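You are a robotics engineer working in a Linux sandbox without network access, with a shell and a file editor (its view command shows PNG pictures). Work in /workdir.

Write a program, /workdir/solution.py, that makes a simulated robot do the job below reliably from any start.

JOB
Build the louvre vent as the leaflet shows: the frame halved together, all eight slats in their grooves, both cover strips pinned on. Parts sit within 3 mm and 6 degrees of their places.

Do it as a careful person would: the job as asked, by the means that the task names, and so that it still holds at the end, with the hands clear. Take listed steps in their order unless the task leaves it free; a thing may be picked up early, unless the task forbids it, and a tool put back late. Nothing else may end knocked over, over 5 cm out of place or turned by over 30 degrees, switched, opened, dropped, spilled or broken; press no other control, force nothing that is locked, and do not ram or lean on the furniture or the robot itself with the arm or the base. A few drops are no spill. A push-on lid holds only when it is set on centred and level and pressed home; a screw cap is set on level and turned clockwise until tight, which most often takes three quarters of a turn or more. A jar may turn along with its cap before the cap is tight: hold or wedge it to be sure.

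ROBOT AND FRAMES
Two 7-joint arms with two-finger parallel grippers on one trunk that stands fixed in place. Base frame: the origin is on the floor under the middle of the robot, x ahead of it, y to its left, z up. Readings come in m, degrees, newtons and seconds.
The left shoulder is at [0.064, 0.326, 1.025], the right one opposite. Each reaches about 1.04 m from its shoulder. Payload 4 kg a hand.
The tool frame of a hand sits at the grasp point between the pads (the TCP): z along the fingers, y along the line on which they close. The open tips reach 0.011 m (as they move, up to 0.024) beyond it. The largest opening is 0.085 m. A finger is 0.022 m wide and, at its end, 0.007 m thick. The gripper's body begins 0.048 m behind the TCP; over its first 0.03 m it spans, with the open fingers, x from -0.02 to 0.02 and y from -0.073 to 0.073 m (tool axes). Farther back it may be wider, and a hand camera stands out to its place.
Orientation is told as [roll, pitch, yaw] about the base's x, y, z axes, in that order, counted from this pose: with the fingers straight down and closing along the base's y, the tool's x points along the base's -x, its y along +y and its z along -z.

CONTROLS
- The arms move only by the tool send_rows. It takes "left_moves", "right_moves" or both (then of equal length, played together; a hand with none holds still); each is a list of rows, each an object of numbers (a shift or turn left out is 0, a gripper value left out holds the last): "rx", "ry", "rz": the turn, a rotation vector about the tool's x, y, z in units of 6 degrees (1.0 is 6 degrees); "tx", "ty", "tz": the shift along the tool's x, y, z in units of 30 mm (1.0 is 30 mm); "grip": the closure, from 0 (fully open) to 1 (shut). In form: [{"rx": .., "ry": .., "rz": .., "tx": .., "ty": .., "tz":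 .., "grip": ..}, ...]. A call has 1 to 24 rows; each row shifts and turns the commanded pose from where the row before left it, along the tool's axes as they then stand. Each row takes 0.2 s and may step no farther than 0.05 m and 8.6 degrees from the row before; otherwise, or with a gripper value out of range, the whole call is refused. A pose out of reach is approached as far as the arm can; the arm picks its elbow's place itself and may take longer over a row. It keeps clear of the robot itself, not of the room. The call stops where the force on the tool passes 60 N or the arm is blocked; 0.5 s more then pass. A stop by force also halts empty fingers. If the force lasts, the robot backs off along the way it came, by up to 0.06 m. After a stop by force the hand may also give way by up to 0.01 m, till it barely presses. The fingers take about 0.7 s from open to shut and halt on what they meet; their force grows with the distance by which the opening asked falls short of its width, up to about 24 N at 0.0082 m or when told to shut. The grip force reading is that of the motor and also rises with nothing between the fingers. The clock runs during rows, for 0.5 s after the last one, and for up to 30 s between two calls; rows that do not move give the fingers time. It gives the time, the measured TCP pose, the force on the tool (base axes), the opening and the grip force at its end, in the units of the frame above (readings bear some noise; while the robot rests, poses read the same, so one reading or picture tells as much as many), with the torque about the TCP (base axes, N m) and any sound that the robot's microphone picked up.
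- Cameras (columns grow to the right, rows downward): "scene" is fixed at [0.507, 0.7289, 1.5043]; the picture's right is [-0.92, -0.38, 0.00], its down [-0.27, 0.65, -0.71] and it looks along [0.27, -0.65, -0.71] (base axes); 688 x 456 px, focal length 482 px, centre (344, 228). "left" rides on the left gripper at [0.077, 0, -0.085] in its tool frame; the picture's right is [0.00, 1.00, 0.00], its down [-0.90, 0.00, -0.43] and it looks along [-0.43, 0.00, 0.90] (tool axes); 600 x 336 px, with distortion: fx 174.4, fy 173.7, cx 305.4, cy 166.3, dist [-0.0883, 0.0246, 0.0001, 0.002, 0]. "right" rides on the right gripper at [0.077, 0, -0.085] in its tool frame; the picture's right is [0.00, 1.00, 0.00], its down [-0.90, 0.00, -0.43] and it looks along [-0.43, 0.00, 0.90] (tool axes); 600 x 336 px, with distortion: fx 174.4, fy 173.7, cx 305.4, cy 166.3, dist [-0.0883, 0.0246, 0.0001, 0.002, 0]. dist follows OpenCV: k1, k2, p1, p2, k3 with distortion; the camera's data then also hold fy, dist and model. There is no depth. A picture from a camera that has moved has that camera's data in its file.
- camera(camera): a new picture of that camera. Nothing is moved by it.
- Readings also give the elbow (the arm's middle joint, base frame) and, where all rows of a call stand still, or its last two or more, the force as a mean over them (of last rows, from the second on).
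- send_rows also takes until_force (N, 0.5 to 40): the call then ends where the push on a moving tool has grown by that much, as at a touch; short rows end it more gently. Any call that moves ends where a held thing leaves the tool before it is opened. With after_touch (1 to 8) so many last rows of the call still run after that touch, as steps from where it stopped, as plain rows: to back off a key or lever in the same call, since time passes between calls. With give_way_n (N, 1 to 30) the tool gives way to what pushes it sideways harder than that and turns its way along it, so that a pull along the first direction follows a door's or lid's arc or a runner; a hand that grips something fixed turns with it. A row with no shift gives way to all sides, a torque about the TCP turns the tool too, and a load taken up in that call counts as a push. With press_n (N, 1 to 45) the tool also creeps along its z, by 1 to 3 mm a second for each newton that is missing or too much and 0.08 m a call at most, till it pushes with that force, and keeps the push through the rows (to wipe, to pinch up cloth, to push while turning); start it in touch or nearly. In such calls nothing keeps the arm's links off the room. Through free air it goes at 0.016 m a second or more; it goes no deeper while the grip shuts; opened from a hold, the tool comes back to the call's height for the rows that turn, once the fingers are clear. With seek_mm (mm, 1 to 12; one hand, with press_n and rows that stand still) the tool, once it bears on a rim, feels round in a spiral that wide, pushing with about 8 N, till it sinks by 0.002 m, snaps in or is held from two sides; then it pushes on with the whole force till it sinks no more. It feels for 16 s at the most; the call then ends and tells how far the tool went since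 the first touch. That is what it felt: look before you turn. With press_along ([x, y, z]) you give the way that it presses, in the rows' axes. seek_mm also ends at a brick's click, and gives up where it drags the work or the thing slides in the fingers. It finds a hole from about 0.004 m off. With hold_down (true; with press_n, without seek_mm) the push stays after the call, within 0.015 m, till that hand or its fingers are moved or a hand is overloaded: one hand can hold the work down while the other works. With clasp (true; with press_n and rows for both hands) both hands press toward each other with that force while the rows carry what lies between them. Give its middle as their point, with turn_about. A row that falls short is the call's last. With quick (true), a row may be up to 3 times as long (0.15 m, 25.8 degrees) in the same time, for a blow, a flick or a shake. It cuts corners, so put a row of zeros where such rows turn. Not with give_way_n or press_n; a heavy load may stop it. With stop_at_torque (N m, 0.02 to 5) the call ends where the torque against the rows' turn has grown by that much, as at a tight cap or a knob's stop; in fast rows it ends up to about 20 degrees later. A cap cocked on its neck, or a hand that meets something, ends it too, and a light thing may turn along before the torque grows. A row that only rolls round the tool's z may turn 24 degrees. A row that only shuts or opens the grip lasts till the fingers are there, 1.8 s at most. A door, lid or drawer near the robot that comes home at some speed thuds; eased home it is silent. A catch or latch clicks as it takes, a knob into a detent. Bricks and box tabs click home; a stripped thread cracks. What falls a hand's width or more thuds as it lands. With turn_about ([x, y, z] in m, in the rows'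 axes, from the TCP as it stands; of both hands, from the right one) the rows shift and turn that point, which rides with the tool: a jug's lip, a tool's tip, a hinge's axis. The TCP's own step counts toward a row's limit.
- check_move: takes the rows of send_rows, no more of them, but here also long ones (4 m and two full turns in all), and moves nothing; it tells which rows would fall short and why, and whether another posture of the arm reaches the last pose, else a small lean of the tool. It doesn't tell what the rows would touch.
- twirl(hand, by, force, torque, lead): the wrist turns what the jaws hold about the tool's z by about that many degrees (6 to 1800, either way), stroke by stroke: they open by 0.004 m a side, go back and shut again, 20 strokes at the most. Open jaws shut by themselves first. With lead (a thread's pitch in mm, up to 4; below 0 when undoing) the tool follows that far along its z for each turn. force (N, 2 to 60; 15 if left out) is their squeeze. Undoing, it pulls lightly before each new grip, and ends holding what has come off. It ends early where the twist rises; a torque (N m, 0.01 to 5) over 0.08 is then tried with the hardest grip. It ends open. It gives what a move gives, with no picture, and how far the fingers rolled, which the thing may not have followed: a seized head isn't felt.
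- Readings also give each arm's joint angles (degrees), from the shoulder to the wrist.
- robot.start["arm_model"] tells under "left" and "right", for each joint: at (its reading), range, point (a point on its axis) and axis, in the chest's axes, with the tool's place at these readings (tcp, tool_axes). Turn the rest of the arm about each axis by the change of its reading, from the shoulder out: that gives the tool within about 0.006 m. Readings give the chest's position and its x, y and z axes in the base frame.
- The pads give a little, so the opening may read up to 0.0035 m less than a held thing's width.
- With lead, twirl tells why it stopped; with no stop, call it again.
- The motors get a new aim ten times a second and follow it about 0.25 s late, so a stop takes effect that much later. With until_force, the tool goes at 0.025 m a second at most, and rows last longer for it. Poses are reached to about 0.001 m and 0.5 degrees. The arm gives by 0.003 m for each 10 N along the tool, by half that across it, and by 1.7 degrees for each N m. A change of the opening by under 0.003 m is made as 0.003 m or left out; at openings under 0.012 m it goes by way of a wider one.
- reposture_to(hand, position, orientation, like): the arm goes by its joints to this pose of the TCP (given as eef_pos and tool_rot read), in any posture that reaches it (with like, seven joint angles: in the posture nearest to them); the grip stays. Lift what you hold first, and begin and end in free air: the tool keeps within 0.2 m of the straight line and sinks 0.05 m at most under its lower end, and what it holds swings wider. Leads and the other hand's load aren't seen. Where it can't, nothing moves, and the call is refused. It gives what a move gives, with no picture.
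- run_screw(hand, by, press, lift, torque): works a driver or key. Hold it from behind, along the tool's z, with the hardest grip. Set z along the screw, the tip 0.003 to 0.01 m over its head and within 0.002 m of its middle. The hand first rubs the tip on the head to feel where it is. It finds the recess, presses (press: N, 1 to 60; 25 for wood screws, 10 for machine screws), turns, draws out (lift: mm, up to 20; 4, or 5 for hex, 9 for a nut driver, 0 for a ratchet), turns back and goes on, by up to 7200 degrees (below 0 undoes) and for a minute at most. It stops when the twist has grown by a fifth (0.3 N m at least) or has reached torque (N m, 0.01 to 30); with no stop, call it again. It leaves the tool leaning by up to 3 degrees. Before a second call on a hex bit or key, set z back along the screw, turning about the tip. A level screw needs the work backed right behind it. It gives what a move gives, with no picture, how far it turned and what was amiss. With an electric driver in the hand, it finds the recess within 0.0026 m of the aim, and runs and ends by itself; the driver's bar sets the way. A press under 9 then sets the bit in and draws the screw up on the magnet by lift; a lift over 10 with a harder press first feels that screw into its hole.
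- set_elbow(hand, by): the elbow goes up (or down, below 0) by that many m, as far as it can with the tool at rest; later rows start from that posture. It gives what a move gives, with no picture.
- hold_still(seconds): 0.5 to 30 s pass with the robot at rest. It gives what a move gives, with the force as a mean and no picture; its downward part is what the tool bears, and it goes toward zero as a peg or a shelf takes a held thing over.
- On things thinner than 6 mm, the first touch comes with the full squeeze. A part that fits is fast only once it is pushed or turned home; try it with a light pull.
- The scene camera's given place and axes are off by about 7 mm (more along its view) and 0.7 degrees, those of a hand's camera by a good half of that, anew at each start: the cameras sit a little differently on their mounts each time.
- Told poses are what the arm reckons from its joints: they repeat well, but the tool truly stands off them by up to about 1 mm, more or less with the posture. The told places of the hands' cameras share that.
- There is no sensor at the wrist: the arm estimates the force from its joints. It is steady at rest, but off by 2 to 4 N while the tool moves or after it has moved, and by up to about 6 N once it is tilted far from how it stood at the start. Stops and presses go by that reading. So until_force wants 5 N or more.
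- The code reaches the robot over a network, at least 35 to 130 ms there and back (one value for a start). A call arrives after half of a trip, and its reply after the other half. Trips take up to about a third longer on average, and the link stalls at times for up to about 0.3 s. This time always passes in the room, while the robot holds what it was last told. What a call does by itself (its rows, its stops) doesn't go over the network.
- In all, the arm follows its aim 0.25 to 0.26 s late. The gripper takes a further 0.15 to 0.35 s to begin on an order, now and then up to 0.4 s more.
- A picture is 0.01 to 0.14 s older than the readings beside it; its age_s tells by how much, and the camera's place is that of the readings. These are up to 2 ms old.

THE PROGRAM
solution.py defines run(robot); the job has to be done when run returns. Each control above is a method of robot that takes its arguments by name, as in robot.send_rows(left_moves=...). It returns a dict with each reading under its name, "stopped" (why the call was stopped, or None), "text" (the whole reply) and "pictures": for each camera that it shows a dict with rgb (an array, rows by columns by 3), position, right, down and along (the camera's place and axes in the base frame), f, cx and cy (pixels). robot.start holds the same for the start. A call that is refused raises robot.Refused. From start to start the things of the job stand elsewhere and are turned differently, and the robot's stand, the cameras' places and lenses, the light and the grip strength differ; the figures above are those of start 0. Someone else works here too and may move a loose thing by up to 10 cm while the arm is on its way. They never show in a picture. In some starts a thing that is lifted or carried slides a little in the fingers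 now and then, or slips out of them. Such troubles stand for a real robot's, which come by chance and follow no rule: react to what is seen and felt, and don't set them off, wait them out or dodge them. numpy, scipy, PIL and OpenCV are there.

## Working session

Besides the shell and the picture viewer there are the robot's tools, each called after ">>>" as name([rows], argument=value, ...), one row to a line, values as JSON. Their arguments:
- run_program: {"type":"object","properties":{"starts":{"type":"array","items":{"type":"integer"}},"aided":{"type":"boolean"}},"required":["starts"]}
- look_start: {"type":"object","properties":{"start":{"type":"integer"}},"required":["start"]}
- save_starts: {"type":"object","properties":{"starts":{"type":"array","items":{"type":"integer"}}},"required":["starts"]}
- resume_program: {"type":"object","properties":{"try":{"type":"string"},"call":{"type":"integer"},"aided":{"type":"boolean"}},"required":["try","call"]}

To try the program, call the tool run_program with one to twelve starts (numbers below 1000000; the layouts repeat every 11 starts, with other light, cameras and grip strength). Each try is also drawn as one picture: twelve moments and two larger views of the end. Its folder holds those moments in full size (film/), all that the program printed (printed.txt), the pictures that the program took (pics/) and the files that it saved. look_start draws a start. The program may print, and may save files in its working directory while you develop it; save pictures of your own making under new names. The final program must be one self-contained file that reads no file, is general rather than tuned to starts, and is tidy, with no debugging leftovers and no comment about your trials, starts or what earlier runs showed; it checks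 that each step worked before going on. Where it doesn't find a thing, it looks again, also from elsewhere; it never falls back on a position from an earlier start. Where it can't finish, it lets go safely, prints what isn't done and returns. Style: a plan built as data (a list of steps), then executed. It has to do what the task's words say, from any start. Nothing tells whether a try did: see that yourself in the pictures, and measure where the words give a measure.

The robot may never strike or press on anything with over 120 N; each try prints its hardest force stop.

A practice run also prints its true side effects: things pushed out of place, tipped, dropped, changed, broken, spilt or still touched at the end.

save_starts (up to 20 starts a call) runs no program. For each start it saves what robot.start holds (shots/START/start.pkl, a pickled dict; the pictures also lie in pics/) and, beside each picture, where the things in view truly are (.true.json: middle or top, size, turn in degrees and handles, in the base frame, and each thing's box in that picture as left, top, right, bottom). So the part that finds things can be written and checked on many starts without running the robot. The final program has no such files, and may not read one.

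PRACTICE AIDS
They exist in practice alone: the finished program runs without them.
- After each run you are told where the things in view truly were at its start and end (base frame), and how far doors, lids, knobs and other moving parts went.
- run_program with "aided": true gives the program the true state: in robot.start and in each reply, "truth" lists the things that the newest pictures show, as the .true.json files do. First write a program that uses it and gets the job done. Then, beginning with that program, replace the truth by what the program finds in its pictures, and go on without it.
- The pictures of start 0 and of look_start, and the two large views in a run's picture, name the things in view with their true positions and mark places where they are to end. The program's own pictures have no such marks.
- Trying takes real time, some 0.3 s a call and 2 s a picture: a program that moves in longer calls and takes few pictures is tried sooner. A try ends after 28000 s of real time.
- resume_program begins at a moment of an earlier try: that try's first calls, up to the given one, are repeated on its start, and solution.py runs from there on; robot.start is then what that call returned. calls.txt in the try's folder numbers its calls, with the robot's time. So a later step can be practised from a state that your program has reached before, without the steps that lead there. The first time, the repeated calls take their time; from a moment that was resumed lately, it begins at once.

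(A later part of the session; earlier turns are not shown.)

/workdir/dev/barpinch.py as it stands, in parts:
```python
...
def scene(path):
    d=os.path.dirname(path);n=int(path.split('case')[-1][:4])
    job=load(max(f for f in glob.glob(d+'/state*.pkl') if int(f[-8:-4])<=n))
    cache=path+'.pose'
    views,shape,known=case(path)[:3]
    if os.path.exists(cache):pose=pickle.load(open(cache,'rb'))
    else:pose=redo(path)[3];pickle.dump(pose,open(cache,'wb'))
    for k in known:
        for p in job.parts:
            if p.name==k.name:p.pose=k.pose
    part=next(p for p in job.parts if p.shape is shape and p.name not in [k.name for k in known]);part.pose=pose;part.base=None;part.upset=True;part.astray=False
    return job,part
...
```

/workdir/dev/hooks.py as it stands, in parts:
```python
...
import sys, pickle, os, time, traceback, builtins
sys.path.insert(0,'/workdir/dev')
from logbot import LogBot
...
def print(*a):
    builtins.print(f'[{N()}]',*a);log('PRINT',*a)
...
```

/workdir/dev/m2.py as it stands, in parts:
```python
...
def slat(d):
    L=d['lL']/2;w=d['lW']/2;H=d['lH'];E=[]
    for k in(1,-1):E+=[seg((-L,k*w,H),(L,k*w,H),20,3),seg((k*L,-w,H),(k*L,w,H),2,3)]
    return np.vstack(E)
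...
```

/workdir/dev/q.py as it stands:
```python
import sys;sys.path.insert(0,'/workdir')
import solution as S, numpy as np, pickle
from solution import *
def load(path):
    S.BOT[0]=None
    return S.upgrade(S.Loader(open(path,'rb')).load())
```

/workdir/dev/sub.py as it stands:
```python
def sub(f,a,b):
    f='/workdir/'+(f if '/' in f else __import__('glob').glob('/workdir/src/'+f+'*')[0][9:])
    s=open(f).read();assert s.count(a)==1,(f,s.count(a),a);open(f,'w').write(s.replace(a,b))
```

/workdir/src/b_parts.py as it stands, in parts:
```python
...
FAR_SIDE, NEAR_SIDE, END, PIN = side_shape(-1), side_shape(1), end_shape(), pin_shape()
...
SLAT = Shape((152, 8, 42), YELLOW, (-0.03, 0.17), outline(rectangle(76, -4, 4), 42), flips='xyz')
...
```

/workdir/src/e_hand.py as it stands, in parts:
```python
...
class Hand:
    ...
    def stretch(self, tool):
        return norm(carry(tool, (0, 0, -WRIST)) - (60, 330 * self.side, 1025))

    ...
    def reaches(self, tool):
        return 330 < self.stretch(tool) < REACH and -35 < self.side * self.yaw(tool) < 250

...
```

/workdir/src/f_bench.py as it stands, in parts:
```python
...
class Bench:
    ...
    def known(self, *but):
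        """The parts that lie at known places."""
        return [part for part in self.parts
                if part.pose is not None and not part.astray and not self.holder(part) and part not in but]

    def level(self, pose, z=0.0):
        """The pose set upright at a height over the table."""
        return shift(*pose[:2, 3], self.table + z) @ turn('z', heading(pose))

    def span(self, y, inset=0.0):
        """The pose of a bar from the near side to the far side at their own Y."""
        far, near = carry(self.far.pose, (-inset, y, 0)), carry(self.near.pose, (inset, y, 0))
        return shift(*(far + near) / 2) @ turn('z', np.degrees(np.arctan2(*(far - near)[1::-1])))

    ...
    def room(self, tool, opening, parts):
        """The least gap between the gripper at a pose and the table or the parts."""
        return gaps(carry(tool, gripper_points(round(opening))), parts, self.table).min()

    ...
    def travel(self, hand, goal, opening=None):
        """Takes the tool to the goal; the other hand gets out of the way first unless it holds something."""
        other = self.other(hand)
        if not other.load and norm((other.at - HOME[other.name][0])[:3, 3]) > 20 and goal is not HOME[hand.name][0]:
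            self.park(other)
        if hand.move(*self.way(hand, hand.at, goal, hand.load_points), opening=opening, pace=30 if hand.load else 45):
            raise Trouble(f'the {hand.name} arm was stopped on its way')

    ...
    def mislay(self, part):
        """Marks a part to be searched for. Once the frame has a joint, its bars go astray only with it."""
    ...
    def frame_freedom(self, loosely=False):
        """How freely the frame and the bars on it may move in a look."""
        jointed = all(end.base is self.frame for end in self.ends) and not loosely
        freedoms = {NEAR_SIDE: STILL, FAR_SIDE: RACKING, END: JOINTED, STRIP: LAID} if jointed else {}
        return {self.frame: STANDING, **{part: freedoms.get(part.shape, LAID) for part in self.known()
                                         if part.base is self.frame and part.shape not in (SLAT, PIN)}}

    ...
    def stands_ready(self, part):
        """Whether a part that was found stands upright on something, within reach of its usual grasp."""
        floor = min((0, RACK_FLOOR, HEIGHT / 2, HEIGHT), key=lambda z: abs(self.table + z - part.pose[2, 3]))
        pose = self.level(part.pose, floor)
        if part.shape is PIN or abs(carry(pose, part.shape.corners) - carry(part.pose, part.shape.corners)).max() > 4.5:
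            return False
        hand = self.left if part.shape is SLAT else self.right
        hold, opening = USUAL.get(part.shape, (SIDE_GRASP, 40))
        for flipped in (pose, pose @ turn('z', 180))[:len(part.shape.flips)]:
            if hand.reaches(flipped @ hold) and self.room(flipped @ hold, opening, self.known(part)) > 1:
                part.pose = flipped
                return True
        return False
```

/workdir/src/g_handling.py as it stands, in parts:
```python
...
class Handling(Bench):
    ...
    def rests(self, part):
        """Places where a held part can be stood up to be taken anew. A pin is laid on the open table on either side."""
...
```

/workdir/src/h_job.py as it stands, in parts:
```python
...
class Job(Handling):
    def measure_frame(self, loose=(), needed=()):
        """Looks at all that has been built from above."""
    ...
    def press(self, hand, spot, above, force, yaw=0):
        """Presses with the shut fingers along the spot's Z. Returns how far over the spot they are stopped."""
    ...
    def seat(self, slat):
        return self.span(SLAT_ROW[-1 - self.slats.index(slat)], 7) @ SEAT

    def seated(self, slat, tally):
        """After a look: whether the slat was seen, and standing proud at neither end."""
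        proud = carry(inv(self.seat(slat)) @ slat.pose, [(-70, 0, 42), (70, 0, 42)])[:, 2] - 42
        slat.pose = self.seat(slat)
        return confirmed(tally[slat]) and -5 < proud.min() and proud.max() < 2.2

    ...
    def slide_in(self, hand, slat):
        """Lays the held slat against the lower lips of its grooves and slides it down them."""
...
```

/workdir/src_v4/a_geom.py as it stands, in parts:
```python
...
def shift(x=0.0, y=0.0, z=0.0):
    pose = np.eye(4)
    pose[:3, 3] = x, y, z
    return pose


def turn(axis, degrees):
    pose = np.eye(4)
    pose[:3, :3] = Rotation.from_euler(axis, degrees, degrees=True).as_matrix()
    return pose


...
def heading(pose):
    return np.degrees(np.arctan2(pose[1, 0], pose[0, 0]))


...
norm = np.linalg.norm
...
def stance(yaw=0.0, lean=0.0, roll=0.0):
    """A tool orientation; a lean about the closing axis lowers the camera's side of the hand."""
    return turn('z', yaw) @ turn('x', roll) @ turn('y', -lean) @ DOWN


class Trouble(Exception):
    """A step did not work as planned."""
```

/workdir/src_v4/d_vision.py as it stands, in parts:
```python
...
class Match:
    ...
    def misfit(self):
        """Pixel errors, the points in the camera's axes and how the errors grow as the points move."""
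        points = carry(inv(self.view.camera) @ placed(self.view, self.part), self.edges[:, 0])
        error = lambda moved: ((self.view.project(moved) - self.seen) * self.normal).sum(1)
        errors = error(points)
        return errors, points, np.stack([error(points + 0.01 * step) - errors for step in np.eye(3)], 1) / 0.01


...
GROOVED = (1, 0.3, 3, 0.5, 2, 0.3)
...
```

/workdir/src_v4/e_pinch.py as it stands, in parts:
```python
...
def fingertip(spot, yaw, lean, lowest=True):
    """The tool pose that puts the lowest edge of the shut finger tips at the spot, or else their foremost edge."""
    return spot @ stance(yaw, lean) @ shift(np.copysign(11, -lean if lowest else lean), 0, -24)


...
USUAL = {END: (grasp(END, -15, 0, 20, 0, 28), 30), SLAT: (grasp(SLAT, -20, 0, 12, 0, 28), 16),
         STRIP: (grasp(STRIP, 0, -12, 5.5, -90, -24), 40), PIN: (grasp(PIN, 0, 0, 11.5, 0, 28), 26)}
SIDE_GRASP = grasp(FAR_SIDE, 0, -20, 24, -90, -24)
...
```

View /workdir/v/a.png

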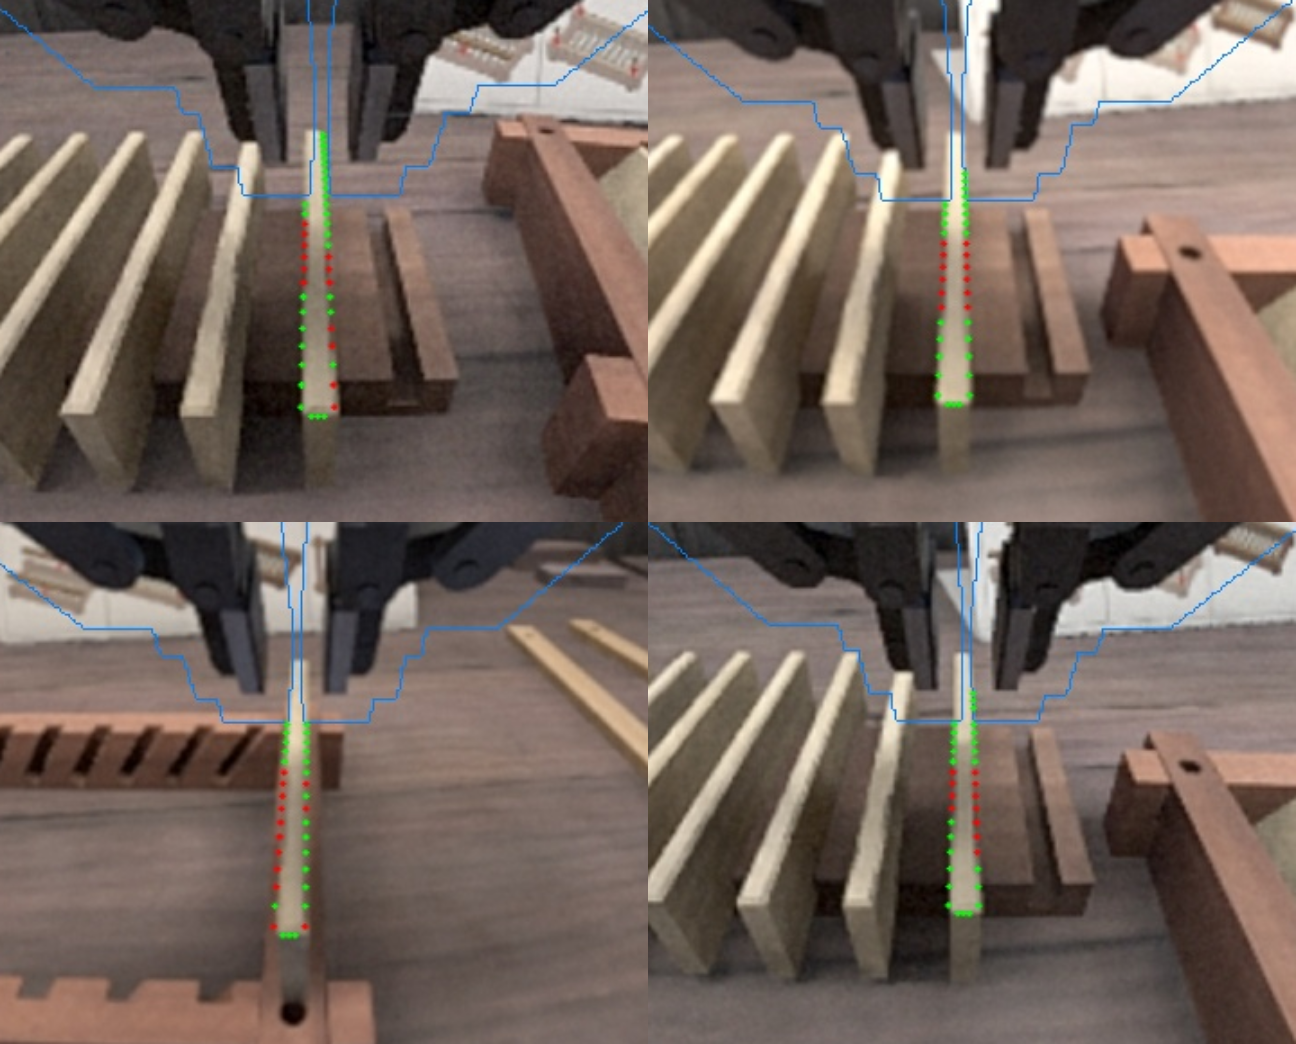

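```bash
cd /workdir && rm -rf src_v5 && cp -r src src_v5 && python - <<'E'
import sys;sys.path.insert(0,'dev')
from sub import sub
sub('d_v',"""        good = (match.weight > 0.3) & (abs(match.misfit()[0]) < 1.0)
""","""        error, _, gradient = match.misfit()
        good = (match.weight > 0.3) & (abs(error) < np.maximum(1.0, 0.9 * norm(gradient, axis=1)))
""")
sub('h_',"[seat(-0.6, 24 if slat is self.slats[-1] else 12)]","[seat(-0.6, 29 if slat is self.slats[-1] else 12)]")
sub('h_','''        """Lays the held slat against the lower lips of its grooves and slides it down them."""''',
'''        """Lays the held slat against the lower lips of its grooves and slides it down them.

        The last slat is let go early, as the end beside it leaves the fingers no room.
        """''')
sub('h_','''            self.slide_in(hand, slat)
        slat.pose, slat.base, slat.upset = self.seat(slat), self.frame, False
        for pressed in (False, True):
            if pressed:
                self.travel(hand, fingertip(self.seat(slat) @ shift(z=72), 0, 28))
                self.press(hand, self.seat(slat) @ shift(z=42), 22, 10)
            station = self.level(slat.pose, 115) @ shift(y=55) @ stance(90, -20)
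            if self.seated(slat, self.look(hand, {**self.frame_freedom(), slat: GROOVED}, [self.frame], [station])):
                return
        self.mislay(slat)
        slat.misses += 1
        raise Trouble(f'the {slat.name} does not lie home in its grooves')

    def check_slats(self):
        tally = self.measure_frame(dict.fromkeys(self.slats, GROOVED))
        shifted = {slat.name for slat in self.slats if not self.seated(slat, tally)}
        if shifted:
            self.done -= shifted
            raise Trouble('not all slats lie home')
''','''            self.slide_in(hand, slat)
            self.done.discard('checking the slats')
        slat.pose, slat.base, slat.upset = self.seat(slat), self.frame, False
        station = self.level(slat.pose, 115) @ shift(y=55) @ stance(90, -20)
        look = lambda: self.look(hand, {**self.frame_freedom(), slat: GROOVED}, [self.frame], [station])
        if self.seated(slat, look()):
            return
        self.travel(hand, fingertip(self.seat(slat) @ shift(z=78), 0, 28))
        felt_home = abs(self.press(hand, self.seat(slat) @ shift(z=42), 26, 10)) < 2
        if not (self.seated(slat, look()) or felt_home):
            self.mislay(slat)
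            slat.misses += 1
            raise Trouble(f'the {slat.name} does not lie home in its grooves')

    def check_slats(self):
        """Has the step of each slat that doesn't clearly lie home come again."""
        tally = self.measure_frame(dict.fromkeys(self.slats, GROOVED))
        self.done -= {slat.name for slat in self.slats if not self.seated(slat, tally)}
''')
sub('h_',"TRIES = 8","TRIES = 12")
sub('g_',"""            places = [self.homes[part], self.span(0) @ turn('z', -90)]
""","""            places = [self.homes[part], *(self.span(y) @ turn('z', -90) for y in (-20, -40, -60))]
            places = [place for place in places if self.right.reaches(place @ shift(z=55) @ USUAL[END][0])]
""")
E
cat build.sh; ./build.sh dev/full.py; cat dev/full.py; python - <<'E'
import sys,glob;sys.path.insert(0,'/workdir/dev')
from q import *
for f in sorted(glob.glob('/workdir/runs/0[34]*_start*/')):
    s=sorted(glob.glob(f+'state*.pkl'))
    if len(s)<4:continue
    j=load(s[2])
    if j.near.base is None:continue
    e=j.ends[0]
    print(f[14:],j.site[:2,3],round(heading(j.site)),[round(j.right.stretch(p@shift(z=z)@USUAL[END][0])) for p in [j.homes[e],j.homes[j.ends[1]]]+[j.span(y)@turn('z',-90) for y in (-20,-40,-60)] for z in(0,55)],len(j.rests(e)),len(j.rests(j.ends[1])))
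E
```

```text
#!/bin/bash
# build.sh [experiment file]
cd /workdir
if [ -n "$1" ]; then cat src/[a-z]_*.py dev/hooks.py $1 > solution.py; else cat src/[a-z]_*.py > solution.py; fi
python -c "import solution"
def run(robot):
    KEEP.append(1)
    run_plan(robot)
[0] 033_start22/ [650.  40.] -6 [579, 585, 492, 499, 800, 804, 786, 790, 771, 776] 1 1
[0] 033_start26/ [650.  40.] -6 [462, 469, 454, 461, 799, 803, 785, 789, 770, 775] 1 1
[0] 033_start28/ [660.  20.] -9 [436, 444, 513, 520, 800, 804, 786, 790, 771, 776] 1 1
[0] 033_start31/ [700. -10.] -15 [534, 540, 470, 477, 823, 827, 808, 812, 793, 797] 1 1
[0] 034_start33/ [650.  40.] -6 [579, 585, 491, 498, 800, 804, 785, 789, 771, 775] 1 1
[0] 034_start34/ [660.  20.] -9 [475, 482, 506, 512, 801, 805, 786, 790, 772, 776] 1 1
[0] 034_start36/ [650.  40.] -6 [510, 516, 511, 517, 800, 804, 786, 790, 772, 776] 1 1
[0] 034_start38/ [710.   0.] -12 [475, 482, 441, 448, 833, 837, 818, 822, 804, 808] 1 1
[0] 035_start40/ [650.  40.] -6 [506, 512, 520, 526, 799, 803, 784, 788, 770, 774] 1 1
[0] 035_start41/ [700.   0.] -12 [515, 521, 489, 496, 824, 828, 810, 814, 795, 799] 1 1
[0] 035_start43/ [670.   0.] -12 [534, 540, 514, 521, 802, 806, 787, 791, 772, 776] 1 1
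[0] 041_start43/ [670.   0.] -12 [534, 540, 514, 521, 801, 805, 786, 790, 771, 776] 1 1
[0] 041_start44/ [650.  40.] -6 [579, 585, 492, 498, 799, 803, 785, 789, 771, 775] 1 1
[0] 041_start45/ [660.  20.] -9 [475, 482, 506, 513, 800, 804, 785, 790, 771, 775] 1 1
[0] 041_start48/ [650.  40.] -6 [462, 469, 454, 461, 800, 804, 786, 790, 771, 776] 1 1
```

```bash
cd /workdir && python - <<'E'
import sys;sys.path.insert(0,'dev')
from sub import sub
sub('g_',"""            places = [self.homes[part], *(self.span(y) @ turn('z', -90) for y in (-20, -40, -60))]
            places = [place for place in places if self.right.reaches(place @ shift(z=55) @ USUAL[END][0])]
""","""            places = [self.homes[part], *(self.site @ shift(y=y) for y in range(-200, -301, -25))]
            places = [place for place in places if self.handy(part, place)]
""")
sub('f_',"""        hand = self.left if part.shape is SLAT else self.right
        hold, opening = USUAL.get(part.shape, (SIDE_GRASP, 40))
        for flipped in (pose, pose @ turn('z', 180))[:len(part.shape.flips)]:
            if hand.reaches(flipped @ hold) and self.room(flipped @ hold, opening, self.known(part)) > 1:
                part.pose = flipped
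                return True
        return False
""","""        for flipped in (pose, pose @ turn('z', 180))[:len(part.shape.flips)]:
            if self.handy(part, flipped):
                part.pose = flipped
                return True
        return False

    def handy(self, part, pose):
        \"\"\"Whether the usual grasp of a part at a pose is within reach and has room.\"\"\"
        hand = self.left if part.shape is SLAT else self.right
        hold, opening = USUAL.get(part.shape, (SIDE_GRASP, 40))
        return hand.reaches(pose @ hold) and self.room(pose @ hold, opening, self.known(part)) > 1
""")
E
./build.sh dev/full.py; cat dev/barpinch.py | head -40; python - <<'E'
import sys,glob;sys.path.insert(0,'/workdir/dev')
from q import *
for f in sorted(glob.glob('/workdir/runs/0[34]*_start*/')):
    s=sorted(glob.glob(f+'state*.pkl'))
    if len(s)<4:continue
    j=load(s[2])
    if j.near.base is None:continue
    e=j.ends[0]
    print(f[14:],j.site[:2,3],round(heading(j.site)),[[r[:2,3].round().tolist() for r in j.rests(e)] for e in j.ends])
E
```

```text
import sys;sys.path.insert(0,'/workdir/dev')
from case import *
import os
S.Hand.can_follow=lambda s,g:True
def scene(path):
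    d=os.path.dirname(path);n=int(path.split('case')[-1][:4])
    job=load(max(f for f in glob.glob(d+'/state*.pkl') if int(f[-8:-4])<=n))
    cache=path+'.pose'
    views,shape,known=case(path)[:3]
    if os.path.exists(cache):pose=pickle.load(open(cache,'rb'))
    else:pose=redo(path)[3];pickle.dump(pose,open(cache,'wb'))
    for k in known:
        for p in job.parts:
            if p.name==k.name:p.pose=k.pose
    part=next(p for p in job.parts if p.shape is shape and p.name not in [k.name for k in known]);part.pose=pose;part.base=None;part.upset=True;part.astray=False
    return job,part
if __name__=='__main__':
  for path in sys.argv[1:]:
    job,part=scene(path);pose=part.pose
    P=list(bar_pinches(part.shape,pose));known=job.known()
    print(path,part.name,len(P),(pose@part.shape.axes)[:3,3],'tilt %.0f'%tilt(pose))
    R=[(job.room(pose@p.approach@shift(z=finger_reach(p.width)-finger_reach(p.opening)),p.opening,known),p) for p in P if any(h.reaches(pose@p.approach) for h in job.hands)]
    print('  reachable',len(R),'best room %.1f'%max([r for r,_ in R],default=-99),sum(r>.5 for r,_ in R),sum(r>-1.5 for r,_ in R),'rests',len(job.rests(part)))
    t=time.time()
    try:h,p=job.choose_pinch(part);print('  ->',h.name,'%.1f'%p.merit,p.width,p.opening,'tilt %.0f'%tilt(pose@p.approach),'room %.1f'%job.room(pose@p.approach,p.opening,known),'%.0fs'%(time.time()-t))
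    except Trouble as e:print('  ',e,time.time()-t)
[0] 033_start22/ [650.  40.] -6 [[[797.0, -231.0], [629.0, -159.0], [626.0, -184.0], [624.0, -209.0], [621.0, -233.0], [619.0, -258.0]], [[721.0, -297.0], [629.0, -159.0], [626.0, -184.0], [619.0, -258.0]]]
[0] 033_start26/ [650.  40.] -6 [[[679.0, -232.0], [629.0, -159.0], [626.0, -184.0], [624.0, -209.0], [621.0, -233.0]], [[681.0, -277.0], [629.0, -159.0], [626.0, -184.0]]]
[0] 033_start28/ [660.  20.] -9 [[[657.0, -230.0], [629.0, -178.0], [625.0, -202.0], [621.0, -227.0]], [[742.0, -279.0], [629.0, -178.0]]]
[0] 033_start31/ [700. -10.] -15 [[[757.0, -237.0], [648.0, -203.0], [642.0, -227.0]], [[698.0, -281.0], [629.0, -276.0]]]
[0] 034_start33/ [650.  40.] -6 [[[797.0, -231.0], [629.0, -159.0], [626.0, -184.0], [624.0, -209.0], [621.0, -233.0], [619.0, -258.0]], [[721.0, -297.0], [629.0, -159.0], [626.0, -184.0], [619.0, -258.0]]]
[0] 034_start34/ [660.  20.] -9 [[[692.0, -223.0], [629.0, -178.0], [625.0, -202.0], [621.0, -227.0]], [[733.0, -277.0], [629.0, -178.0], [613.0, -276.0]]]
[0] 034_start36/ [650.  40.] -6 [[[732.0, -232.0], [629.0, -159.0], [626.0, -184.0], [624.0, -209.0], [621.0, -233.0]], [[739.0, -277.0], [629.0, -159.0], [626.0, -184.0]]]
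[0] 034_start38/ [710.   0.] -12 [[[692.0, -223.0], [668.0, -196.0], [663.0, -220.0]], [[663.0, -277.0], [653.0, -269.0]]]
[0] 035_start40/ [650.  40.] -6 [[[724.0, -235.0], [629.0, -159.0], [626.0, -184.0], [624.0, -209.0], [621.0, -233.0]], [[749.0, -289.0], [629.0, -159.0], [626.0, -184.0], [619.0, -258.0]]]
[0] 035_start41/ [700.   0.] -12 [[[736.0, -229.0], [658.0, -196.0], [653.0, -220.0]], [[717.0, -284.0], [638.0, -293.0]]]
[0] 035_start43/ [670.   0.] -12 [[[753.0, -224.0], [628.0, -196.0], [623.0, -220.0]], [[740.0, -289.0], [618.0, -245.0], [613.0, -269.0], [608.0, -293.0]]]
[0] 041_start43/ [670.   0.] -12 [[[753.0, -224.0], [628.0, -196.0], [623.0, -220.0]], [[740.0, -289.0], [618.0, -245.0], [613.0, -269.0], [608.0, -293.0]]]
[0] 041_start44/ [650.  40.] -6 [[[797.0, -231.0], [629.0, -159.0], [626.0, -184.0], [624.0, -209.0], [621.0, -233.0], [619.0, -258.0]], [[721.0, -297.0], [629.0, -159.0], [626.0, -184.0], [619.0, -258.0]]]
[0] 041_start45/ [660.  20.] -9 [[[693.0, -223.0], [629.0, -178.0], [625.0, -202.0], [621.0, -227.0]], [[733.0, -277.0], [629.0, -178.0], [613.0, -276.0]]]
[0] 041_start48/ [650.  40.] -6 [[[679.0, -232.0], [629.0, -159.0], [626.0, -184.0], [624.0, -209.0], [621.0, -233.0]], [[681.0, -276.0], [629.0, -159.0], [626.0, -184.0]]]
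```

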